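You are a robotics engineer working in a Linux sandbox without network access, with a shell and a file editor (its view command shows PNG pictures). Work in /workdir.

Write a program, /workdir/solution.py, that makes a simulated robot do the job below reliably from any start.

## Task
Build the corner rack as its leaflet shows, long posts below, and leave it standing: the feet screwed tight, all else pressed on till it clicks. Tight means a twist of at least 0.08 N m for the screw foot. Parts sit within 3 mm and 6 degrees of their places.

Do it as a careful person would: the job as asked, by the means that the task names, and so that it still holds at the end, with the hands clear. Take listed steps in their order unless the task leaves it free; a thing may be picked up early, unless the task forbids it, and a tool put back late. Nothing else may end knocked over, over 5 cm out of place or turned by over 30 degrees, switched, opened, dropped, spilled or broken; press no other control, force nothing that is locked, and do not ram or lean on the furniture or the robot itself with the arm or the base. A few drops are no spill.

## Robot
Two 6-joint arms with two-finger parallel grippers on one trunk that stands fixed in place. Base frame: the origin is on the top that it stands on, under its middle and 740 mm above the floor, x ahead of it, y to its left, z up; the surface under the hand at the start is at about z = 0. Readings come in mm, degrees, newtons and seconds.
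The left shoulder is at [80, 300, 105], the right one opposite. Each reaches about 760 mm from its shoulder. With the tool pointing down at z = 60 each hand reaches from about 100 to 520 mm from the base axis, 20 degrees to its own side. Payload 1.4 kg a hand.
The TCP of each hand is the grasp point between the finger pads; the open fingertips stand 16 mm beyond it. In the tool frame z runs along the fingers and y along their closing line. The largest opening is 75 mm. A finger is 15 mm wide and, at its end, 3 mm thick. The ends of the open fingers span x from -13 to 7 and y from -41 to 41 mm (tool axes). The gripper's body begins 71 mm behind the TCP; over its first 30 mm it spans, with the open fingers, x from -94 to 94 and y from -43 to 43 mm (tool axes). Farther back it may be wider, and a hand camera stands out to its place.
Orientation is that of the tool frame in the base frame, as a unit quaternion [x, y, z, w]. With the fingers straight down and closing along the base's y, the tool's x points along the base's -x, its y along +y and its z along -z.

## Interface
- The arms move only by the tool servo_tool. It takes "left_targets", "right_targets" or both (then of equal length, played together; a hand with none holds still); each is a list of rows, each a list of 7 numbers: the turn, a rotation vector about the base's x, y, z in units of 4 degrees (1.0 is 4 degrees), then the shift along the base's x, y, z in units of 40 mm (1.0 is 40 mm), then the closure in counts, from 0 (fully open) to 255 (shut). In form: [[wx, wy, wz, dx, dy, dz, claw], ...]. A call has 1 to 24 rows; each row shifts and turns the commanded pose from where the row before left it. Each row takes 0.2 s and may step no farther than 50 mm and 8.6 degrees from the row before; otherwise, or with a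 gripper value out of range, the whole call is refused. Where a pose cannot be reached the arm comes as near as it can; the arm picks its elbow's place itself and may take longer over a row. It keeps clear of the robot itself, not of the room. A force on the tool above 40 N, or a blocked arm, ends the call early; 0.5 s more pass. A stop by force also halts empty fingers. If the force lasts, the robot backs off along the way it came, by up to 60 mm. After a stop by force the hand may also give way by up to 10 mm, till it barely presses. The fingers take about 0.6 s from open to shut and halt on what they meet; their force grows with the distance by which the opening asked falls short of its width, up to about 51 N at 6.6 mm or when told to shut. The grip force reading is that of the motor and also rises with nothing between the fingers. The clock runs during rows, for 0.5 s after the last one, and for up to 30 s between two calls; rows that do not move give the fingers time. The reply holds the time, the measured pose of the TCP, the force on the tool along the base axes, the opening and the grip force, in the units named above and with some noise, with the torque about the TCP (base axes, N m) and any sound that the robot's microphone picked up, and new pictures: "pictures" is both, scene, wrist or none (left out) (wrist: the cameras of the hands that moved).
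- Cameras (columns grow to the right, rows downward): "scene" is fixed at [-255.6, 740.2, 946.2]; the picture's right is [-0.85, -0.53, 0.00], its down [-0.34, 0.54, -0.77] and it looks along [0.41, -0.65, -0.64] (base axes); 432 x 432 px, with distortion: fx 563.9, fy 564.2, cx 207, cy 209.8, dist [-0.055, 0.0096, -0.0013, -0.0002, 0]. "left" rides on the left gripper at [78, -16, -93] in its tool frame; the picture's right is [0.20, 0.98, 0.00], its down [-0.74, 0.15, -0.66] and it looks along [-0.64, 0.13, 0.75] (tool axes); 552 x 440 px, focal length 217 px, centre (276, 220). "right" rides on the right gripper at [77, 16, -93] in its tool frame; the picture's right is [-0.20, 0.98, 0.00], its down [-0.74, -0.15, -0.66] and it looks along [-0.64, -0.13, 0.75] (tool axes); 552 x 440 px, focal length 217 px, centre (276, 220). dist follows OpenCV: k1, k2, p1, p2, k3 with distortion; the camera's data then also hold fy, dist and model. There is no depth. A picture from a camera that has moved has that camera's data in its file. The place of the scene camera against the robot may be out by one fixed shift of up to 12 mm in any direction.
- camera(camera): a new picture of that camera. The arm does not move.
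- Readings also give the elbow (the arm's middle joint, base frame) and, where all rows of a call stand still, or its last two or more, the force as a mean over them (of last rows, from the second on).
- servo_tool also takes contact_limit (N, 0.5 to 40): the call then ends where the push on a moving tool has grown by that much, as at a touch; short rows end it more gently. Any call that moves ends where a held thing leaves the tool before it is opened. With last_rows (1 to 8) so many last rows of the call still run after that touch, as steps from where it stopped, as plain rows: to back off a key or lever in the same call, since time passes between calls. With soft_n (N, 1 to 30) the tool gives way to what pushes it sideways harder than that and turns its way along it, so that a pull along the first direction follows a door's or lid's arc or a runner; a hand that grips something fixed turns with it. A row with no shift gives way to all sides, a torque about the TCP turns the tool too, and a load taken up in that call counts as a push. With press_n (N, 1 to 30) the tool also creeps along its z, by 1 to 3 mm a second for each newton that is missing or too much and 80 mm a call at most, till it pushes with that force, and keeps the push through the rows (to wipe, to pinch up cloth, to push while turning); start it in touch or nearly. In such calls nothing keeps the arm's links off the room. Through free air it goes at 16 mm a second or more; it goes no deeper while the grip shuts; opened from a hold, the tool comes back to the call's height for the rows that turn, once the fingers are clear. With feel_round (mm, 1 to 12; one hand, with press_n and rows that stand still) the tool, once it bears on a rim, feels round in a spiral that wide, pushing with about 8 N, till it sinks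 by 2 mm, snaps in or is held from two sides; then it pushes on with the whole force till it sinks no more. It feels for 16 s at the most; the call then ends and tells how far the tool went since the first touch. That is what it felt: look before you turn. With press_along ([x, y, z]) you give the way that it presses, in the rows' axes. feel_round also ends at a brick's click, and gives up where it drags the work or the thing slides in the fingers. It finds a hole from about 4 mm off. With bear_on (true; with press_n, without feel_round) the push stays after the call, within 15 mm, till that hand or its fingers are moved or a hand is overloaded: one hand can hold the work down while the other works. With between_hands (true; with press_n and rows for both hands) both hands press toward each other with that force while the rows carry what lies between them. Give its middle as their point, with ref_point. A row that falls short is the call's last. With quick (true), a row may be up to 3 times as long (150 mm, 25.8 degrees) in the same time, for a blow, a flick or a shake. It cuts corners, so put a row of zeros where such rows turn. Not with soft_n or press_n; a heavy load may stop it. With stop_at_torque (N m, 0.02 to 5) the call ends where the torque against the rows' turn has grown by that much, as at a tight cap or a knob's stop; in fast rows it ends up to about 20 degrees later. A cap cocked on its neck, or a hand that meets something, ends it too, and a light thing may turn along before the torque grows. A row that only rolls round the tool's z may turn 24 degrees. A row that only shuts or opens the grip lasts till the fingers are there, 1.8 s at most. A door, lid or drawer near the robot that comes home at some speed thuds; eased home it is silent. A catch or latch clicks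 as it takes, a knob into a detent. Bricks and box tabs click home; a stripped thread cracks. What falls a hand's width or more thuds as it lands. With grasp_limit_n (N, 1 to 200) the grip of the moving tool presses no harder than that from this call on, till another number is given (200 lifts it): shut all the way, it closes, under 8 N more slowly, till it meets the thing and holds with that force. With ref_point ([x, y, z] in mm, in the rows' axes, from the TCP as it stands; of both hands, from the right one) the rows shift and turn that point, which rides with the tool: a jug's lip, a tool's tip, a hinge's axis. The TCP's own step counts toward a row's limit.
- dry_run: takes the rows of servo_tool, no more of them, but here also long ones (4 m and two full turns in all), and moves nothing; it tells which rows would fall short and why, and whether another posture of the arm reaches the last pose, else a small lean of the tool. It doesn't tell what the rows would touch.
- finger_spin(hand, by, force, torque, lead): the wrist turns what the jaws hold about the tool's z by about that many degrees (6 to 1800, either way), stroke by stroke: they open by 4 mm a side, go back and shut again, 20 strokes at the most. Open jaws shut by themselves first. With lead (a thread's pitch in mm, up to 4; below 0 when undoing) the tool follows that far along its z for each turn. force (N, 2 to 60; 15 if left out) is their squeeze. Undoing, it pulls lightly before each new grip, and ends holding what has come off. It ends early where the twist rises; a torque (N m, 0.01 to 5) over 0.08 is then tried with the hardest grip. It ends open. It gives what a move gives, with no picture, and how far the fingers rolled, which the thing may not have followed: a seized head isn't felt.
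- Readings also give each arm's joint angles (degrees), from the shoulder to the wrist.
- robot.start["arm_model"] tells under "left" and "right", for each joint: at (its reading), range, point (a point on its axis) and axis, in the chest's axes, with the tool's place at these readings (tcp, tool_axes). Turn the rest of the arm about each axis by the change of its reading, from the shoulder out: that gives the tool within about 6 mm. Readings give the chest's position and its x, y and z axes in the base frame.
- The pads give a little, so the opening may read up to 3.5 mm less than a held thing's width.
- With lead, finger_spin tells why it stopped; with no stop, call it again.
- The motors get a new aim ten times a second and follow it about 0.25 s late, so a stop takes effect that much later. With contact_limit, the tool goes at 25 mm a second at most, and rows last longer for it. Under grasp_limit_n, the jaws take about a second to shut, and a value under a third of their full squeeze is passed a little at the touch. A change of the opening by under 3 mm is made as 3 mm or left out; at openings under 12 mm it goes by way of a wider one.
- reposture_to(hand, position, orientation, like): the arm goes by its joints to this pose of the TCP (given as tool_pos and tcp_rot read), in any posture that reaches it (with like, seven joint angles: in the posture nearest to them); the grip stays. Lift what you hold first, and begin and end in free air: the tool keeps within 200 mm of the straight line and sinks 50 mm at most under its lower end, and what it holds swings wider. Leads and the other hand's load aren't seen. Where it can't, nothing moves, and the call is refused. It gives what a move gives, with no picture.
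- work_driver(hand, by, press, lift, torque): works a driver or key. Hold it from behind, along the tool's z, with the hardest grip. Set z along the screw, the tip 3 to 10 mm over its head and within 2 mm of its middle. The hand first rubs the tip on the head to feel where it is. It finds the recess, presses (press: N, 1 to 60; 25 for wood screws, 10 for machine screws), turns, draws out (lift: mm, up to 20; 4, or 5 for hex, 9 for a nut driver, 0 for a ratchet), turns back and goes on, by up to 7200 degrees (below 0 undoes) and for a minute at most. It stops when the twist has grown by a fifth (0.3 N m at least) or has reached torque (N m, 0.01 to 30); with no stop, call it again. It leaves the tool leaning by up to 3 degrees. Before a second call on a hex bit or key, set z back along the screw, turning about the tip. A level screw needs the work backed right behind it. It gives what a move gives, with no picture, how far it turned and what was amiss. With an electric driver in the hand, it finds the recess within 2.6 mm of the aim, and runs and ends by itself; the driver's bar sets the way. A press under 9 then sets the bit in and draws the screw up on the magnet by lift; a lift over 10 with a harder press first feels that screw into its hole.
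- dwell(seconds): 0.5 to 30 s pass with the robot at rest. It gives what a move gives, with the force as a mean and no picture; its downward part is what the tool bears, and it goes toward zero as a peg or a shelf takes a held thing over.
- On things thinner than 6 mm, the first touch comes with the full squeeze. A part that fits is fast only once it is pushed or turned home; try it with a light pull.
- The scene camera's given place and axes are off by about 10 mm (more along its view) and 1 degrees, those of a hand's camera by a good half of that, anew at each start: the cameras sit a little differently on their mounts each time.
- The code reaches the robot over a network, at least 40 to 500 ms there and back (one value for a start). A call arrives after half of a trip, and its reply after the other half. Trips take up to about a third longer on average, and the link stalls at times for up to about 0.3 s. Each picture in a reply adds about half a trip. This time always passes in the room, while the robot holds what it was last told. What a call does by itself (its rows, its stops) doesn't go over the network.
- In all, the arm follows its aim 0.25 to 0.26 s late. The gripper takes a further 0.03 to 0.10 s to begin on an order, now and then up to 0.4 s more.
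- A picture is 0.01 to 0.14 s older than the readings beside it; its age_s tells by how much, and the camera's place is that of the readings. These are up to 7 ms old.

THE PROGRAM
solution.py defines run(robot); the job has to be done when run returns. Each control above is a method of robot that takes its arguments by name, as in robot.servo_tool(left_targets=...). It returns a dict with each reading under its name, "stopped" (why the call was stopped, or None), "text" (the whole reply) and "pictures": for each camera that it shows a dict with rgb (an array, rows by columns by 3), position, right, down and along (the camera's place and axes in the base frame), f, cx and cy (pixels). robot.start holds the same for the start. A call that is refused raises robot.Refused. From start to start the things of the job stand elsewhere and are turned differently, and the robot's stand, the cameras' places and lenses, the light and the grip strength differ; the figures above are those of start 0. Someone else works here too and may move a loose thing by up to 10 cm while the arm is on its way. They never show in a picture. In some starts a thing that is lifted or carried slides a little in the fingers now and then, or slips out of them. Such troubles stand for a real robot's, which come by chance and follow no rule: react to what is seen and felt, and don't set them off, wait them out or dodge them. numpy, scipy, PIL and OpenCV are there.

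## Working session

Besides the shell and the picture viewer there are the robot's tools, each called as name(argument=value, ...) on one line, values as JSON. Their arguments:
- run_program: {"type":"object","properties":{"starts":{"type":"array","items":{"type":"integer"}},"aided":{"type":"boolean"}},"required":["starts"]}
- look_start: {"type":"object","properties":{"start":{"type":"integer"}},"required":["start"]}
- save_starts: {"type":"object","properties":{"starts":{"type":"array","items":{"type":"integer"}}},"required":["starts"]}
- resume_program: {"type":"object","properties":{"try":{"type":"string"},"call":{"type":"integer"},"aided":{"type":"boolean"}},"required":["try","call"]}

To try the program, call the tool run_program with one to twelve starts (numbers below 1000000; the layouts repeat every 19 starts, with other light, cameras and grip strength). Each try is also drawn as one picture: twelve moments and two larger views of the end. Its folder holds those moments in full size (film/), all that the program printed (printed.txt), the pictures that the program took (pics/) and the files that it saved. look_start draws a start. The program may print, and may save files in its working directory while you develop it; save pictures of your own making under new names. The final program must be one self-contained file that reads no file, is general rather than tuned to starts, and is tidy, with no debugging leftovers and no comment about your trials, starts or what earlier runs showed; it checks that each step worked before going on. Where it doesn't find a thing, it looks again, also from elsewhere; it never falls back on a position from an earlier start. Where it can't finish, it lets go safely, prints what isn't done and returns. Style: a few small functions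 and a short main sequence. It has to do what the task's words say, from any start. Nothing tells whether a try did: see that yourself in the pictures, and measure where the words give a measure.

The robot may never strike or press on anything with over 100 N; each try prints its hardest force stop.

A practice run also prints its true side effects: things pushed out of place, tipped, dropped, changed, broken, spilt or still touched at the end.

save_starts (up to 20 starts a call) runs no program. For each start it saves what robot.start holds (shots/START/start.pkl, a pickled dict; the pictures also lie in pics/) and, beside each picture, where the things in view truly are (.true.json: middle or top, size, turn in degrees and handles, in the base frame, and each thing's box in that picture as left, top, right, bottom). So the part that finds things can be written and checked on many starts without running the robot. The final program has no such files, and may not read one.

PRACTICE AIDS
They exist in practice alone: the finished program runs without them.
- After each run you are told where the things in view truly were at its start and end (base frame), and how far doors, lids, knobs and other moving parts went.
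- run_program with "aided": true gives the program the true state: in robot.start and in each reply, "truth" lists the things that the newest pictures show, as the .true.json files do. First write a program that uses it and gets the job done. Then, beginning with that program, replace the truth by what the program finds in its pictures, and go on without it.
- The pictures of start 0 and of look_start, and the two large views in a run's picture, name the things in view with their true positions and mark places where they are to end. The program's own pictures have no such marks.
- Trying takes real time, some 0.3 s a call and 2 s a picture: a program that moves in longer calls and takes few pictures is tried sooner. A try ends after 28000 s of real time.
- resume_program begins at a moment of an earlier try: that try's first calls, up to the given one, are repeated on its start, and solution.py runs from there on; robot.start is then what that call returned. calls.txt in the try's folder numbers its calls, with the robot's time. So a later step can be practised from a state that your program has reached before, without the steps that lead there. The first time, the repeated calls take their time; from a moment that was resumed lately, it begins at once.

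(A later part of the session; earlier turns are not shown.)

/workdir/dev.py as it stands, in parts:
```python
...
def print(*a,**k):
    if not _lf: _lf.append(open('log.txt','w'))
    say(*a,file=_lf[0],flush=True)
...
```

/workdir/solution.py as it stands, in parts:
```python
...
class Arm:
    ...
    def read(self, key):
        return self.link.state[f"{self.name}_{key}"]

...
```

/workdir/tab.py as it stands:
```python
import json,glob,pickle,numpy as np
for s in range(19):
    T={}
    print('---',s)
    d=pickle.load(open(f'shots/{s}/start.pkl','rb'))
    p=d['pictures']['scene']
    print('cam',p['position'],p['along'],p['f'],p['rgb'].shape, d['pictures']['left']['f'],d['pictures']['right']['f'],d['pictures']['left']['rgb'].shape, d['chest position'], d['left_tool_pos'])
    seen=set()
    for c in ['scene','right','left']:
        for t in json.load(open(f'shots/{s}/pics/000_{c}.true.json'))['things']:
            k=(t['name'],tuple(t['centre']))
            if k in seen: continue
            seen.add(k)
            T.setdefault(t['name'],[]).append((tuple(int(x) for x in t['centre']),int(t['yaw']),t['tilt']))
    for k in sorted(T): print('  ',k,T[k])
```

```bash
cd /workdir && cat src/g_plan.py src/f_arm.py
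```

```text
# ---------------------------------------------------------------- planning

MARGIN, BACK = 16.0, 36.0  # the clearance kept on the way, and the length of a straight approach
SPARE, RISE = 14.0, 28.0  # how much wider than a part the fingers open, and how far it is lifted straight up
SHUT, TIP = 4.0, (-1, 0, 17)  # the opening of fingers that press on something, and where they press
NUDGE, PUSHES = 8, (18, 23, 31)  # newtons with which a part is eased into its socket, and pushed till it clicks
SPINS = turn(2, np.arange(0, 360, 15))


class Scene:
    """The parts of the job and the fixed things around them."""

    def __init__(self, arms):
        self.arms, self.link, self.parts, self.fixtures, self.setbacks = arms, arms[0].link, [], [], 0

    def add(self, name, shape, T, carrier=None):
        self.parts.append(Part(name, shape, T))
        self.parts[-1].hand_to(carrier)
        return self.parts[-1]

    def named(self, name):
        return [part for part in self.parts if part.name == name]

    def loose(self, name):
        return [part for part in self.named(name) if not part.fitted]

    def the(self, name):
        return self.named(name)[0]

    def held(self, arm):
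        return next((part for part in self.parts if part.carrier is arm), None)

    def seated(self, tray, seat):
        """The part that sits at a seat of a tray, if any."""
        return next((p for p in self.parts if p.fitted and p.carrier is tray and norm(gap(p.seat, seat, p.shape.middle)[3:]) < 1), None)

    def things(self, *left_out):
        """Shapes and poses of the parts, without those that ride on the given parts or arms."""
        return [(p.shape, p.pose) for p in self.parts if not p.lost and not any(map(p.rides_on, left_out))]

    def riding(self, carrier, poses):
        """Shapes and poses of what rides on a part or an arm, were that at the given poses."""
        return [(p.shape, poses @ inv(carrier.pose) @ p.pose) for p in self.parts if p.rides_on(carrier)]

    def besides(self, *parts):
        return [(p.shape, p.pose) for p in self.parts if not p.lost and p not in parts]

    def obstacles(self, arm, *left_out):
        other = arm.other
        return self.things(arm, *left_out) + self.fixtures + [TABLE] + other.body(other.reading, other.opening)

    @contextlib.contextmanager
    def imagined(self):
        """Lets the parts be moved about in thought, and puts them back."""
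        saved = [dict(vars(part)) for part in self.parts]
        try:
            yield
        finally:
            for part, state in zip(self.parts, saved):
                vars(part).update(state)

    def room_for(self, part, poses):
        """The clearance of a part from all else on the table, at each of some poses."""
        return clearances(self.riding(part, poses), self.things(part) + self.fixtures).min(0)

    def free(self, arm, readings):
        """The clearance of an arm and its load at each of some readings."""
        load = self.riding(arm, arm.model.true_pose(readings))
        return arm_clearances(arm.body(readings, arm.opening) + load, self.obstacles(arm)).min(0)


def clearances(moving, obstacles):
    """For each obstacle and each pose of the moving shapes, the distance between them, up to FAR."""
    result = np.full((len(obstacles), *moving[0][1].shape[:-2]), FAR)
    for shape, poses in moving:
        centres, points = spot(poses, shape.middle), None
        for row, (obstacle, T) in zip(result, obstacles):
            back = inv(T)
            near = obstacle.distance(place(back, centres), -np.inf) < shape.reach + FAR
            if near.any():
                points = place(poses, shape.skin) if points is None else points
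                pads = shape.pads if obstacle.reach < 700 else 0  # a wall has no corner to poke between the points
                row[near] = np.minimum(row[near], (obstacle.distance(place(back, points[near])) - pads).min(-1))
    return result


def arm_clearances(body, obstacles):
    """The clearances of an arm's body from the obstacles, and last that of its hand from its own upper arm."""
    upper_arm, back = body[0][0], inv(body[0][1])
    return np.vstack([clearances(body[1:], obstacles), clearances([(s, back @ T) for s, T in body[4:]], [(upper_arm, np.eye(4))])])


def route(scene, arm, goal):
    """Postures to pass through, the goal included, that keep the arm and its load clear of everything."""
    ends = np.array([arm.aim, goal])
    end_points, end_free = arm.model.true_pose(ends)[:, :3, 3], scene.free(arm, ends)

    def clear(readings, margin):
        away = norm(arm.model.true_pose(readings)[:, None, :3, 3] - end_points)
        return scene.free(arm, readings) >= np.minimum((end_free - 2 + margin * away / 100).min(1), margin)

    def passable(a, b, margin):
        line = joint_line(a, b, 10)
        return all(clear(line[k::3], margin).all() for k in range(min(3, len(line))))

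    def length(a, b):
        return norm((a - b) * [1, 1, 0.8, 0.5, 0.5, 0.3])

    if passable(*ends, MARGIN):
        return [goal]
    trees = [[[end]] for end in ends]
    for margin, spread in itertools.product((MARGIN, MARGIN * 0.6, MARGIN * 0.3), (1, 2, 0.4, 3)):
        vias = ends[0] + np.clip(RANDOM.uniform(-0.4, 1.4, (150, 1)), 0, 1) * (goal - ends[0])
        vias += spread * (RANDOM.normal(size=(150, 6)) * [6, 8, 8, 10, 8, 10] + [0, -10, 0, -3, 0, 0])
        vias = vias[arm.model.room(vias) > 3]
        vias = vias[clear(vias, margin)]
        for via in vias[np.argsort(length(vias, ends[0]) + length(vias, goal))][:30]:
            nearby = [tree[:1] + sorted(tree[1:], key=lambda path: length(path[-1], via))[:1] for tree in trees]
            joined = [next((path for path in paths if passable(path[-1], via, margin)), None) for paths in nearby]
            if all(joined):
                return [*joined[0][1:], via, *joined[1][::-1]]
            for tree, path in zip(trees, joined):
                tree += [path + [via]] if path else []
    raise Trouble(f"the {arm.name} arm finds no free way")


class Grips(collections.namedtuple("Grips", "tool style width opening")):
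    """Ways to hold a part: the tool's pose in its frame, a cost, the width between the pads and the opening before."""

    @classmethod
    def of(cls, tools, styles, widths, spare=SPARE):
        return cls(np.array(tools), *np.broadcast_arrays(np.zeros(len(tools)) + styles, widths, widths + spare))

    def only(self, chosen):
        return Grips(*(field[chosen] for field in self))


@functools.cache
def grips_for(shape):
    if shape in (TRAY, TOP_TRAY):
        holds = [(side_wall(s, 7.75, 15, [along])[0], 45 * s, abs(along - 52) / 25) for s in (1, -1) for along in (38, 52, 68, 88)]
        holds += [(arc(SIDE + 8.2, 15, [a])[0], a + 90, 0.3 + abs(a) / 12) for a in ((-12, 0, 12) if shape is TOP_TRAY else (-24, -12, 0, 12, 24))]
        ways = [(tool_at(p, along + flip, tilt) @ shift(z=-8), cost + abs(tilt) / 80)
                for p, along, cost in holds for flip in (0, 180) for tilt in (-12, 0, 12, 24, 34, 44)]
        width = 2.5
    elif shape is RAIL:
        x, bend = RAIL_SOCKETS[0, 0], norm(RAIL_SOCKETS[0])
        ways = [(shift(-x) @ turn(2, a) @ shift(bend, 0, 44.2) @ turn(1, side) @ tool_at((0, 0, 0), 90 + flip, tilt) @ shift(z=-14),
                 abs(a) / 25 + abs(side) / 90 + abs(tilt) / 60)
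                for a in (-12, 0, 12) for side in range(-105, 106, 15) for flip in (0, 180) for tilt in (-15, 0, 15, 30, 42)]
        width = 6.4
    else:
        height, depths, width = {FOOT: (22, [12], 27.2), FINIAL: (20, [11], 21.0)}.get(shape, (2 * shape.half[2] - 14, [4, 12], 14.0))
        ways = [(tool_at((0, 0, height + 3 * abs(np.sin(np.radians(2 * tilt)))), 0, tilt) @ shift(z=-depth), abs(tilt) / 70 + depth / 40)
                for tilt in (-100, -90, -80, -70, -60, -52, -25, -12, 0, 10, 20, 28, 36, 44, 64, 72, 80, 90, 100) for depth in depths]
    grips = Grips.of(*zip(*ways), width)
    return grips.only(clearances(fingers_at(grips.tool, grips.opening), [(shape, np.eye(4))])[0] > 1)


def leaning_tools(count):
    """Random turns of the tool that point more down than sideways."""
    return tool_at((0, 0, 0), RANDOM.uniform(0, 360, count), 48 * RANDOM.random(count) ** 0.7, RANDOM.uniform(0, 360, count))


def rough_grips(part, count=20000, spare=5.5):
    """Ways to lift a small part from any side, good enough to lay it down elsewhere."""
    tools = leaning_tools(count)
    pieces = [place(part.pose, piece) for piece in part.shape.pieces]
    corners = np.vstack(pieces)
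    if part.shape in (FOOT, FINIAL):
        across = tools[:, :3, 1] @ corners.T
        a, b = corners[across.argmin(1)], corners[across.argmax(1)]
    else:
        rods = np.array([piece.reshape(2, -1, 3).mean(1) for piece in pieces])[RANDOM.integers(len(pieces), size=count)]
        along = rods[:, 1] - rods[:, 0]
        tools[:, :3, 1] = unit(np.cross(tools[:, :3, 2], along))
        tools[:, :3, 0] = np.cross(tools[:, :3, 1], tools[:, :3, 2])
        middle = rods[:, 0] + along * RANDOM.uniform(0.15, 0.85, (count, 1))
        a, b = [middle + tools[:, :3, 1] * grips_for(part.shape).width[0] / 2 * s for s in (-1, 1)]
    skew, width, rake = np.abs(np.einsum("ni,nij->jn", b - a, tools[:, :3, :3]))
    tools[:, :3, 3] = (a + b) / 2
    tools = tools @ shift(1 + RANDOM.uniform(-1, 1, count) * np.maximum(3.5 - skew / 2, 0), 0, rake / 2 - TIP[2])
    lowest = place(tools, box((-8, 6), [0], [TIP[2]]))[..., 2].min(1) - np.abs(tools[:, 2, 1]) * ((width + spare) / 2 + 3)
    bite, slant = np.minimum((lowest - corners[:, 2].min() - 0.5) / -tools[:, 2, 2], 6), np.hypot(skew, rake) / width
    grips = Grips.of(inv(part.pose) @ tools @ shift(z=bite), 3 / np.maximum(bite, 1) + 2 * slant, width, spare)
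    return grips.only((bite > 1.5) & (skew < 10) & (slant < 0.5))


def equals(shape):
    """The turns that leave a part as it is."""
    if shape in (LONG_POST, SHORT_POST):
        return np.vstack([SPINS, SPINS @ shift(z=2 * shape.half[2]) @ turn(0, 180)])
    return SPINS if shape in (FOOT, FINIAL) else np.eye(4)[None]


def station_costs(arm, tools, opening, obstacles):
    """How awkward it is to bring the hand to each pose along its fingers and to rise from it; inf if impossible."""
    costs, first, opening = np.zeros(len(tools)), None, np.broadcast_to(opening, len(tools))
    for share, before, after in ((1, 0, 0), (0.3, 0, BACK / 2), (0.3, 0, BACK), (0.3, RISE, 0)):
        possible = np.flatnonzero(np.isfinite(costs))
        readings = arm.model.reading_for(shift(z=before) @ tools[possible] @ shift(z=-after))
        first = readings if first is None else first
        room = np.where(np.abs(readings - first[possible]).max(-1) < 40, arm.model.room(readings), 0)
        costs[possible] += np.where(room > 2.5, 2 * share / np.maximum(room, 1), np.inf)
        readings, possible = readings[room > 2.5], possible[room > 2.5]
        if len(possible):
            clear = arm_clearances(arm.body(readings, opening[possible]), obstacles)
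            costs[possible] += share * np.where(clear > 0.2, 6 / (np.abs(clear) + 2) - 6 / (FAR + 2), np.inf).sum(0)
    return costs


def grip_costs(arm, grips, poses, obstacles):
    """The costs of gripping or letting go a part at each of some poses (rows) in each way (columns)."""
    tools = poses[:, None] @ grips.tool
    return station_costs(arm, tools.reshape(-1, 4, 4), np.tile(grips.opening, len(poses)), obstacles).reshape(tools.shape[:2])


def push_costs(arm, tools):
    """How much a firm push down would strain the arm at some tool poses; inf if a joint could not aim that far."""
    strain = arm.strain(tools, -PUSHES[1] * UP, TIP)
    return np.where(joint_room(arm.model.reading_for(tools) + strain) > 0.5, np.abs(strain).max(-1) / 20, np.inf)


def best_ways(arm, grips, T, obstacles, count=40):
    """The cheapest ways to grip or let go a part at a pose, with what each costs there."""
    costs = grip_costs(arm, grips, T[None], obstacles)[0] + grips.style
    return grips._replace(style=costs).only(np.argsort(costs)[:min(count, np.isfinite(costs).sum())])


class Errand:
    """Bringing a part to a goal with one arm, past the obstacles as they stand now."""

    def __init__(self, scene, arm, part, goal, grips=None):
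        self.arm, self.part, self.obstacles, self.ways = arm, part, scene.obstacles(arm, part), equals(part.shape)
        grips = grips or grips_for(part.shape)
        costs = grip_costs(arm, grips, goal @ self.ways, self.obstacles) + grips.style
        costs = (costs + (push_costs(arm, (goal @ self.ways)[:, None] @ grips.tool) if part.shape.tint is BRASS else 0)).min(0)
        costs += RANDOM.uniform(0, 2 * scene.setbacks, len(costs))  # after a setback another grip gets its chance
        self.grips = grips._replace(style=costs).only(np.isfinite(costs))
        self.cost, self.grip = self.plan(part.pose)

    def plan(self, T):
        """The cost and the best grip, if the part lay at T."""
        costs = grip_costs(self.arm, self.grips, T @ self.ways, self.obstacles) + self.grips.style
        if not np.isfinite(costs).any():
            return np.inf, None
        way, grip = np.unravel_index(costs.argmin(), costs.shape)
        return costs.min(), self.grips.only(grip)._replace(tool=self.ways[way] @ self.grips.tool[grip])


def errands_for(scene, parts, goal, grips=None):
    """The ways to bring one of some parts to a goal, cheapest first."""
    errands = [Errand(scene, arm, part, goal, grips) for part in parts for arm in scene.arms]
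    return sorted(errands, key=lambda errand: (errand.cost, norm(errand.part.middle - errand.arm.base)))


def tips_at(tools, points, opening):
    """Tool poses, turned as given, that have the lowest corner of the fingertips at the level of points and their middle over them."""
    tips = place(tools, box((-8, 6), (-3 - opening / 2, 3 + opening / 2), [TIP[2]]))
    return shift(*(points - np.c_[tips.mean(1)[:, :2], tips[..., 2].min(1)]).T) @ tools


def touches(arm, points, tilts):
    """Tool poses that set the nearly shut fingertips on any of some points, from various sides."""
    k, toward, tilt, roll = grid(range(len(points)), [-25, 0, 25], tilts, [-90, -45, 0, 45, 90])
    return tips_at(tool_at((0, 0, 0), heading(points[k] - arm.base) + toward, tilt, roll), points[k], SHUT)


def choose_views(scene, arm, points, count, apart_from=()):
    """Readings from which an arm's camera sees the points well, each from another direction."""
    centre, number = points.mean(0), 600
    toward = heading(centre - arm.base) + RANDOM.uniform(-45, 45, number)
    tools = tool_at((0, 0, 0), toward, RANDOM.uniform(-10, 55, number), RANDOM.uniform(-110, 110, number))
    distance = RANDOM.uniform(170, 250, (number, 1)) + norm(points - centre).max() / 2
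    tools[:, :3, 3] = centre - (tools @ arm.model.mount @ shift(*(distance * unit(np.array([0, -0.55, 1]))).T))[:, :3, 3]
    readings = arm.model.reading_for(tools)
    readings = readings[arm.model.room(readings) > 5][:120]
    views = [View(arm, q) for q in readings[scene.free(arm, readings) > FAR - 1][:50]] if len(readings) else []
    if not views:
        return []
    blockers, rays = scene.things() + arm.other.body(arm.other.reading, arm.other.opening), np.array([v.camera[:3, 3] - centre for v in views])
    worth = np.array([v.sees(points, blockers).mean() for v in views]) * unit(rays)[:, 2].clip(0.3, 0.7) ** 0.5 / norm(rays)
    chosen, taken = [], [unit(p - centre) for p in apart_from]
    for _ in range(count):
        novelty = np.min([norm(np.cross(unit(rays), ray)) for ray in taken], axis=0) if taken else 1
        best = np.argmax(worth * (novelty + 0.1))
        chosen, taken = chosen + [views[best].reading], taken + [unit(rays[best])]
    return chosen


# ---------------------------------------------------------------- driving the arms

BASES = {"left": np.array([60.0, 300.0, 0.0]), "right": np.array([60.0, -300.0, 0.0])}
GIVE = np.degrees(1 / np.array([80.0, 80, 80, 10, 10, 10]))  # degrees off its aim at which a joint gives one N m
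PLAY = np.array([1.0, 1.5, 2.0, 4.0, 3.5, 3.0])  # most degrees by which a load and friction hold a joint off its aim
ROW_UNITS, ROW_TURN, QUICK_TURN, ROW_SHIFT = np.array([4, 4, 4, 40, 40, 40]), 7.0, 16.0, 30.0


class Stopped(Trouble):
    """The robot ended a move early."""


class Link:
    """The robot's controls, keeping the newest readings and whether a click was heard."""

    def __init__(self, robot):
        self.robot, self.state, self.clicked = robot, robot.start, False
        self.arms = [Arm(self, name) for name in BASES]

    def call(self, control, **arguments):
        try:
            self.state = getattr(self.robot, control)(**arguments)
        except self.robot.Refused as refusal:
            raise Trouble(f"the robot refused {control}: {refusal}") from refusal
        self.clicked |= "snap" in str(self.state.get("heard"))
        return self.state


class Arm:
    """One arm. Poses given to it are true poses; it works out the readings that belong to them."""

    def __init__(self, link, name):
        self.link, self.name, self.base, self.claw, self.table_tone = link, name, BASES[name], 0, None
        self.aim, picture = self.reading, link.state["pictures"][name]
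        camera = pose(np.transpose([picture[k] for k in ("right", "down", "along")]), picture["position"])
        self.model = Calibration(self.base, self.reading, inv(self.read_pose) @ camera)

    def read(self, key):
        return self.link.state[f"{self.name}_{key}"]

    @property
    def read_pose(self):
        return pose(Rotation.from_quat(self.read("tcp_rot")).as_matrix(), self.read("tool_pos"))

    @property
    def reading(self):
        return joints_for(self.base, self.read_pose)

    @property
    def pose(self):
        return self.model.true_pose(self.reading)

    @property
    def opening(self):
        return self.read("gripper_width")

    @property
    def other(self):
        return next(arm for arm in self.link.arms if arm is not self)

    def body(self, readings, opening):
        """The arm's shapes and their poses, from the upper arm to the fingers."""
        *frames, side, tool = self.model.true_links(readings)
        hand = [(SIDE_MOTOR, side), (GRIP_MOTOR, tool), (CAMERAS[self.name], tool), (PALM, tool)]
        return [*zip(LINKS, frames), *hand, *fingers_at(tool, opening)]

    def look(self):
        return Shot(self, self.link.robot.camera(camera=self.name)["pictures"][self.name]["rgb"])

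    def follow(self, aims, pace=ROW_SHIFT, rest=1, **options):
        """Commands these joint readings one after another, by at most `pace` mm a row, then rests."""
        path = [self.aim]
        for aim in aims:
            path += list(joint_line(path[-1], aim, pace, QUICK_TURN if "quick" in options else ROW_TURN)[1:])
        poses = links(self.base, path + path[-1:] * rest)[-1]
        poses[:, :3, 3] = poses[:, :3, 3].round(1)  # the robot rounds its commands like this
        rows = [[*map(float, step / ROW_UNITS), self.claw] for step in gap(poses[1:], poses[:-1])]
        for first in range(0, len(rows), 24):
            reply = self.link.call("servo_tool", **{f"{self.name}_targets": rows[first:first + 24]}, **options)
            if reply["stopped"]:
                self.aim, self.other.aim = self.reading, self.other.reading
                raise Stopped(reply["stopped"])
            short = re.search(r"out of reach.*?row (\d+).*", reply["text"])
            if short:
                self.aim = path[min(first + int(short[1]), len(path) - 1)]
                raise Stopped(short[0])
        self.aim = path[-1]

    @property
    def lead(self):
        """By how much weight and friction hold the joints off their aims."""
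        return np.clip(self.aim - self.reading, -PLAY, PLAY)

    def glide(self, T, pace=10.0):
        """Moves the tool from where it truly is along a straight line, by at most `pace` mm a row."""
        start = self.pose
        step = gap(T, start)
        count = int(max(norm(step[:3]) / (pace / 2), norm(step[3:]) / pace)) + 1
        self.follow(self.model.reading_for(np.array([nudge(start, step * (k + 1) / count) for k in range(count)])) + self.lead)

    def settle(self, T, within=0.8, about=(0, 0, 0), tries=6):
        """Brings the tool to a pose and takes out what the joints' friction leaves over at a point of it. Returns the miss."""
        for tries_left in range(tries, -1, -1):
            miss = norm((gap(T, self.pose, about) * [1, 1, 1, 1, 1, 0.5]).reshape(2, 3)).max()
            if miss < within or not tries_left:
                return miss
            self.glide(T, np.clip(miss / 3, 3, 10))

    def strain(self, T, force, point=(0, 0, 0)):
        """How far beyond their readings the soft joints must aim for a point of the tool at poses T to push with a force."""
        readings = self.model.reading_for(T)[..., None, :] + np.eye(7, 6, -1) * 0.01
        work = spot(self.model.true_pose(readings), point) @ force / 1000
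        return (GIVE + SAG) * (work[..., 1:] - work[..., :1]) / np.radians(0.01)

    def leaning(self, T, force, point=(0, 0, 0)):
        return self.model.reading_for(T) + self.strain(T, force, point)

    def open_to(self, width):
        claw = claw_for(width)
        if claw != self.claw:
            self.claw = claw
            self.follow([], rest=3, grasp_limit_n=200)

    def grip(self, newtons=200):
        self.claw = 255
        self.follow([], rest=6, grasp_limit_n=newtons)


def claw_for(width):
    return int(round(255 * (1 - min(width, OPEN) / OPEN)))


def joint_line(start, goal, pace, degrees=ROW_TURN):
    """Readings between two postures, close enough together to be rows."""
    if not np.isfinite(goal).all():
        raise Trouble("a goal lies out of reach")
    poses = links((0, 0, 0), np.linspace(start, goal, 21))[-1]
    steps = gap(poses[1:], poses[:-1]) * 20
    return np.linspace(start, goal, int(max(norm(steps[:, :3]).max() / degrees, norm(steps[:, 3:]).max() / pace)) + 2)


# Survey views as distance and heading from the arm's base, height, tilt, roll and side tilt.
SURVEY = {
    "right": [(420, 18, 180, 22), (430, -4, 180, 22), (330, -6, 165, 9), (230, -8, 160, 4), (150, -8, 150, 6),
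              (170, 25, 150, 3), (190, 55, 145, 0), (300, 10, 165, 8), (300, 45, 145, 2), (390, 40, 150, 15),
              (330, 35, 135, 5, 60), (330, 35, 135, 5, -60), (330, 35, 135, 10, 0, 25), (330, 35, 135, 10, 0, -25),
              (400, 32, 135, 35), (270, 30, 140, 0, 30), (270, 30, 140, 0, -30), (340, 62, 140, 5), (420, 58, 150, 20)],
    "left": [(420, -25, 150, 18), (320, -35, 145, 3), (200, -50, 145, 0), (290, -65, 145, 0), (400, -50, 150, 15),
             (270, -45, 130, 0, 60), (270, -45, 130, 0, -60), (270, -45, 130, 5, 0, 25), (270, -45, 130, 5, 0, -25),
             (330, -45, 130, 35)]}
RAISED, PARKED = (337, 0, 165, 10), (250, 0, 200, 20)


def polar(arm, distance, toward, z, *angles):
    """The readings for a tool pose given as in SURVEY."""
    return arm.model.reading_for(tool_at(arm.base + arc(distance, z, [toward])[0], toward, *angles))


def survey(arm):
    """Pictures of the table from above; the arm ends parked."""
    shots = []
    for view in SURVEY[arm.name]:
        arm.follow([polar(arm, *view)])
        shots.append(arm.look())
    arm.follow([polar(arm, *PARKED)])
    arm.table_tone = table_tone(shots)
    return shots
```

```bash
cd /workdir && cat dev.py xf.py t.py build.sh; python3 tab.py | head -60
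```

```text
# ======== DEV
import pickle as _pk, time as _t, traceback as _tb
np.set_printoptions(precision=1,suppress=True,linewidth=200)
say=print; _lf=[]
def print(*a,**k):
    if not _lf: _lf.append(open('log.txt','w'))
    say(*a,file=_lf[0],flush=True)
class Rec:
    def __init__(s,robot):
        s._r=robot; s.start=robot.start; s.Refused=robot.Refused; s.log=[dict(robot.start,call='start',kw={})]
    def __getattr__(s,n):
        def f(**kw):
            r=getattr(s._r,n)(**kw); s.log.append(dict(r,call=n,kw=kw))
            odd={k[:70]:str(v)[:70] for k,v in r.items() if not k.startswith(('left_','right_','chest','truth','pictures','text','right joints','left joints','time','stopped in','stops so','taken')) and v is not None}
            if odd: print('   #',len(s.log)-1,odd)
            return r
        return f
    def save(s): _pk.dump(s.log,open('log.pkl','wb'))
_rb=[]
def truth_err(part,T):
    ts=[t for r in (_rb[0].log[-6:] if _rb else []) for t in r.get('truth') or [] if all(w in t['name'] for w in part.name.split())]
    if not ts: return None
    c=spot(T,(5.5,0,25) if part.shape is RAIL else part.shape.middle); t=min(ts,key=lambda t:norm(c-t['centre']))
    return ','.join('%.0f'%v for v in c-t['centre'])
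def run(robot):
    robot=Rec(robot); _rb.append(robot); t0=_t.time()
    try: experiment(robot)
    except Exception as e: print(_tb.format_exc()); say('EXC',repr(e),[f.name for f in _tb.extract_tb(e.__traceback__)][2:])
    say('calls',len(robot.log),'real %.0f'%(_t.time()-t0)); robot.save()
_first_stock=first_stock
def first_stock(link):
    for st in globals().get('STOCKS',[]):
        if max(np.abs(a.reading-d['home']).max() for a,d in zip(link.arms,st['arms']))<0.08:
            sc=restore(link,st)
            for a in link.arms: a.aim=a.reading; a.follow([polar(a,*RAISED),polar(a,*PARKED)])
            return sc
    return _first_stock(link)
class X:
    def __init__(s,robot):
        s.robot=robot
        if 'STATES' in globals():
            st=dict(robot.start) if 'left_tool_pos' in robot.start else robot.dwell(seconds=0.5); p=dict(right=[1,0,0],down=[0,1,0],along=[0,0,1],position=[0,0,0]); robot.start=dict(st,pictures=dict(left=p,right=p))
            s.link=Link(robot); s.L,s.R=s.link.arms; s.scene=restore(s.link,min(STATES,key=lambda d:abs(d['time']-st['time'])))
        else: s.link=Link(robot); s.L,s.R=s.link.arms; s.scene=first_stock(s.link)
    def now(s,*ns):
        r=s.robot.camera(camera='scene'); return [t for t in r.get('truth',[]) if any(n in t['name'] for n in ns)]
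    def show(s,tag,a,*ns,zmin=-1):
        print(len(s.robot.log)-1,tag,a.pose[:3,3],'w',a.opening,'F',a.read('ft_force'),a.read('ft_torque'),' '.join('%d,%d,%d/%d/%d'%(*t['centre'],t['yaw'],t['tilt']) for t in s.now(*ns) if t['centre'][2]>zmin) if ns else '')
    def mark(s,tag):
        _pk.dump(state_of(s.scene),open(f'state_{tag}.pkl','wb')); print('MARK',tag,'call',len(s.robot.log)-1); say(tag,len(s.robot.log)-1,end='; ')
def call_number(): return len(_rb[0].log)-1 if _rb else 0
def dump(kind,scene,**kw):
    with open('dumps.pkl','ab') as f: _pk.dump(dict(kw,kind=kind,state=state_of(scene),k=call_number()),f)
def state_of(sc):
        idx=lambda c: None if c is None else c.name if isinstance(c,Arm) else sc.parts.index(c)
        names={id(v):k for k,v in globals().items() if isinstance(v,Shape)}
        st=dict(v=2,arms=[dict(home=a.model.home,mount=a.model.given_mount,errors=a.model.errors,aim=a.aim,claw=a.claw,tone=a.table_tone) for a in sc.arms],
                parts=[(p.name,names[id(p.shape)],idx(p.carrier),p.offset,p.fitted,p.fast) for p in sc.parts],fixtures=[f[0].pieces[0] for f in sc.fixtures])
        return st
def restore(link,st):
    for a,d in zip(link.arms,st['arms']):
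        a.model=Calibration(a.base,d['home'],d['mount'],d['errors']); a.aim,a.claw,a.table_tone=d['aim'],d['claw'],d['tone']
    sc=Scene(link.arms); sc.fixtures=[solid(c) for c in st['fixtures'] if c[:,2].min()>-50]
    if st.get('v')!=2: sc.fixtures[0]=solid(st['fixtures'][0]+[0,5 if st.get('v') else 2,0])
    for n,sh,c,T,f,*g in st['parts']: sc.parts.append(Part(n,globals()[sh],T)); sc.parts[-1].seat=T if f else None; sc.parts[-1].fast=g[0] if g else f
    for p,(n,sh,c,T,f,*g) in zip(sc.parts,st['parts']): p.carrier=None if c is None else [a for a in link.arms if a.name==c][0] if isinstance(c,str) else sc.parts[c]
    return sc
def experiment(robot):
    x=X(robot); sc=x.scene; steps=leaflet(); n=sum(p.fast for p in sc.parts); n+=n>3 or lean(sc.the('grey tray').pose)<90
    if 'STATES' not in globals(): x.mark('stock')
    for k,step in list(enumerate(steps))[n:globals().get('UPTO',99)]:
        print('STEP',k,step[0],'call',len(robot.log)-1,'t',x.link.state['time']); persist(sc,*step[1:]); x.mark(k)
    say('DONE')
from off import *
import sys,lib
def fetch(sc,arm,part,grip): pass
def set_down(sc,arm,part,goal): part.carrier,part.offset=None,goal
def push_out(sc,part):
    old=lib.travel,lib.measure
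    class Done(Exception): pass
    arm=sc.arms[1]; mv=[]
    def stop(w):
        fr=sys._getframe(1).f_locals; mv.append(unit(fr['move'])*6 if fr['on_top'] else fr['move']); raise Done
    for a in sc.arms: a.open_to=stop
    try: _po(sc,part)
    except Done: part.pose=shift(*mv[0])@part.pose
_po=lib.push_out
lib.fetch=fetch; lib.set_down=set_down; lib.park=lambda *a:None; lib.push_out=push_out; lib.take_stock=lambda *a:None
for st in map(int,sys.argv[1:]):
    sc,L,R=stock(st); tray=sc.the('grey tray'); print('== START',st,'rail',sc.the('guard rail').middle); t0=time.time()
    try:
        for socket,foot in zip(SOCKETS,sc.named('foot')): foot.fit(tray,shift(*socket,12)@turn(0,180),True)
        tray.pose=handy_spots(tray,SOCKETS[0])[sc.room_for(tray,handy_spots(tray,SOCKETS[0]))>20][0]
        site=choose_site(sc); t1=time.time()
        clear_site(sc,site); plan_handover(sc,tray,site); tray.pose=site
        for name,tn,seat in STEPS:
            arm,part=take_for(sc,name,sc.the(tn).pose@seat); part.fit(sc.the(tn),seat)
        print('   OK %.0f %.0f s'%(t1-t0,time.time()-t1),flush=True)
    except Trouble as e: print('   FAIL',e,flush=True)
#!/bin/sh
# usage: build.sh [extra dev files...]  -> solution.py ; always also writes lib.py (for offline tests)
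cd /workdir && (cat src/*.py; echo "truth_err=call_number=dump=lambda *a,**k:None") > lib.py && cat src/*.py "$@" > solution.py
--- 0
cam [-255.6  740.2  946.2] [ 0.4094 -0.6536 -0.6366] 563.9 (432, 432, 3) 217.0 217.0 (440, 552, 3) [0.1, 0.0, 105.0] [396.7, 296.5, 117.0]
   grey corner tray [((407, -135, 15), 70, 180)]
   guard rail [((451, -480, 4), 177, 71)]
   long post [((438, -304, 59), -90, 0), ((438, -360, 59), -90, 0), ((438, -416, 59), -90, 0)]
   pink corner tray [((267, 128, 15), -95, 0)]
   post finial [((545, -390, 11), 137, 90), ((199, -200, 11), -10, 90), ((218, -394, 11), -96, 90)]
   screw foot [((270, -304, 23), -90, 180), ((270, -360, 23), -90, 180), ((270, -416, 23), -90, 180)]
   short post [((382, -304, 43), -90, 0), ((382, -360, 43), -90, 0), ((382, -416, 43), -90, 0)]
   white corner tray [((461, 124, 15), -92, 0)]
--- 1
cam [ 33.6 509.7 860.1] [ 0.1939 -0.6131 -0.7658] 463.6 (432, 432, 3) 217.0 217.0 (440, 552, 3) [0.1, 0.1, 105.0] [396.6, 296.4, 116.9]
   drawer knob [((380, 270, 20), -90, 0)]
   grey corner tray [((314, -177, 15), 96, 180)]
   guard rail [((451, -183, 4), 65, 72)]
   long post [((376, -383, 59), -97, 0), ((369, -439, 59), -97, 0), ((362, -495, 59), -97, 0)]
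   pink corner tray [((175, 57, 15), -92, 0)]
   post finial [((451, -352, 11), 156, 90), ((544, -459, 11), -67, 90)]
   screw foot [((209, -363, 23), -97, 180), ((202, -419, 23), -97, 180), ((195, -474, 23), -97, 180)]
   short post [((320, -377, 43), -97, 0), ((313, -432, 43), -97, 0), ((307, -488, 43), -97, 0)]
   white corner tray [((404, 62, 15), 96, 0)]
--- 2
cam [  79.6  177.5 1040.8] [ 0.1437 -0.2559 -0.956 ] 437.6 (432, 432, 3) 217.0 217.0 (440, 552, 3) [0.0, 0.0, 104.9] [396.5, 296.8, 116.5]
   grey corner tray [((365, -65, 15), 86, 180)]
   guard rail [((515, -363, 15), -144, 43)]
   long post [((438, -254, 59), -90, 0), ((438, -310, 59), -90, 0), ((438, -366, 59), -90, 0)]
   pink corner tray [((209, 153, 15), 168, 0)]
   post finial [((215, -210, 11), 80, 90), ((244, -46, 11), 124, 90), ((322, -437, 11), -102, 90)]
   screw foot [((270, -254, 23), -90, 180), ((270, -310, 23), -90, 180), ((270, -366, 23), -90, 180)]
   short post [((382, -254, 43), -90, 0), ((382, -310, 43), -90, 0), ((382, -366, 43), -90, 0)]
   white corner tray [((447, 186, 15), -101, 0)]
--- 3
cam [-259.9  419.3  613.5] [ 0.6216 -0.5239 -0.5823] 394.4 (432, 432, 3) 217.0 217.0 (440, 552, 3) [-0.2, -0.1, 105.0] [396.2, 296.4, 117.4]
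   grey corner tray [((298, -189, 15), 91, 180)]
   guard rail [((489, -410, 30), -90, 4)]
   long post [((438, -354, 59), -90, 0), ((438, -410, 59), -90, 0), ((438, -466, 59), -90, 0)]
   pink corner tray [((173, 56, 15), 74, 0)]
   post finial [((495, -222, 11), 76, 90), ((197, -414, 11), 58, 90), ((302, -522, 11), -54, 90)]
   screw foot [((270, -354, 23), -90, 180), ((270, -410, 23), -90, 180), ((270, -466, 23), -90, 180)]
   short post [((382, -354, 43), -90, 0), ((382, -410, 43), -90, 0), ((382, -466, 43), -90, 0)]
   white corner tray [((406, 85, 15), -99, 0)]
--- 4
cam [114.1 168.1 963.4] [ 0.1234 -0.2787 -0.9524] 398.1 (432, 432, 3) 217.0 217.0 (440, 552, 3) [-0.2, 0.1, 105.0] [396.4, 296.6, 116.8]
   grey corner tray [((351, -95, 15), 91, 180)]
   guard rail [((493, -101, 4), -105, 72)]
   long post [((438, -254, 59), -90, 0), ((438, -310, 59), -90, 0), ((438, -366, 59), -90, 0)]
   pink corner tray [((208, 146, 15), 88, 0)]
   post finial [((326, -366, 25), -50, 0), ((209, -212, 11), 162, 90), ((277, -422, 11), 161, 90)]
   screw foot [((270, -254, 23), -90, 180), ((270, -310, 23), -90, 180), ((270, -366, 23), -90, 180)]
   short post [((382, -254, 43), -90, 0), ((382, -310, 43), -90, 0), ((382, -366, 43), -90, 0)]
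   white corner tray [((448, 135, 15), -89, 0)]
--- 5
cam [  93.  -422.   987.8] [ 0.1923  0.2323 -0.9534] 394.4 (432, 432, 3) 217.0 217.0 (440, 552, 3) [-0.1, -0.3, 104.9] [396.8, 296.5, 116.6]
   grey corner tray [((389, -182, 15), 107, 180)]
   guard rail [((489, -410, 30), -90, 4)]
   long post [((438, -354, 59), -90, 0), ((438, -410, 59), -90, 0), ((438, -466, 59), -90, 0)]
   pink corner tray [((220, 80, 15), -117, 0)]
   post finial [((245, -151, 11), 58, 90), ((209, -403, 11), -89, 90), ((241, -509, 11), -5, 90)]
   screw foot [((270, -354, 23), -90, 180), ((270, -410, 23), -90, 180), ((270, -466, 23), -90, 180)]
   short post [((382, -354, 43), -90, 0), ((382, -410, 43), -90, 0), ((382, -466, 43), -90, 0)]
```

```bash
cd /workdir && ./build.sh dev.py state.py xf.py && grep -c "" solution.py && python3 - <<'E'
import re
s=open('state.py').read()
print(len(s)); print(re.findall(r"'time': [0-9.]+|time=[0-9.]+",s))
E
(python3 t.py 2 4 6 8 9 15 > t_out1.txt 2>&1 &)
```

```text
2273
13306
[]
```

resume_program(try="034_start47", call=794, aided=true)

```text
start 47: the program ran to its end; ended at 2324 s after 271 calls; force stops 0; side effects: none; picture: runs/037_start47/film.png
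truly, at the start (base frame, mm): grey corner tray middle [304.0, -87.0, 15.0], turned 92.0 degrees; screw foot middle [270.0, -254.0, 23.0], turned -90.0 degrees; screw foot middle [270.0, -310.0, 23.0], turned -90.0 degrees; screw foot middle [270.0, -366.0, 23.0], turned -90.0 degrees; long post middle [438.0, -254.0, 59.0], turned -90.0 degrees; long post middle [438.0, -310.0, 59.0], turned -90.0 degrees; long post middle [438.0, -366.0, 59.0], turned -90.0 degrees; pink corner tray middle [233.0, 147.0, 15.0], turned -98.0 degrees; short post middle [382.0, -254.0, 43.0], turned -90.0 degrees; short post middle [382.0, -310.0, 43.0], turned -90.0 degrees; short post middle [382.0, -366.0, 43.0], turned -90.0 degrees; white corner tray middle [461.0, 165.0, 15.0], turned -89.0 degrees; post finial middle [174.0, -94.0, 11.0], turned -153.0 degrees; post finial middle [230.0, -432.0, 11.0], turned -86.0 degrees; post finial middle [466.0, -207.0, 11.0], turned -89.0 degrees; guard rail middle [489.0, -310.0, 30.0], turned -90.0 degrees
truly, at the end (base frame, mm): grey corner tray middle [375.0, -76.0, 31.0], turned -119.0 degrees; screw foot middle [396.0, 17.0, 14.0], turned 19.0 degrees; screw foot middle [431.0, -107.0, 14.0], turned 59.0 degrees; screw foot middle [307.0, -141.0, 14.0], turned 74.0 degrees; long post middle [431.0, -107.0, 86.0], turned -59.0 degrees; long post middle [307.0, -141.0, 86.0], turned -14.0 degrees; long post middle [396.0, 17.0, 86.0], turned -29.0 degrees; pink corner tray middle [375.0, -76.0, 141.0], turned -119.0 degrees; short post middle [396.0, 17.0, 180.0], turned -119.0 degrees; short post middle [307.0, -141.0, 180.0], turned -60.0 degrees; short post middle [431.0, -107.0, 181.0], turned -59.0 degrees; white corner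 tray middle [375.0, -76.0, 220.0], turned -119.0 degrees; post finial middle [307.0, -141.0, 239.0], turned -113.0 degrees; post finial middle [396.0, 17.0, 239.0], turned -38.0 degrees; post finial middle [431.0, -106.0, 239.0], turned -113.0 degrees; guard rail middle [489.0, -311.0, 30.0], turned -90.0 degrees
14 185; EXC Trouble('there is no better place for the guard rail') ['persist', 'persist', 'press_on', 'put_in', 'take_for', 'lay_ready']
calls 272 real 434
```

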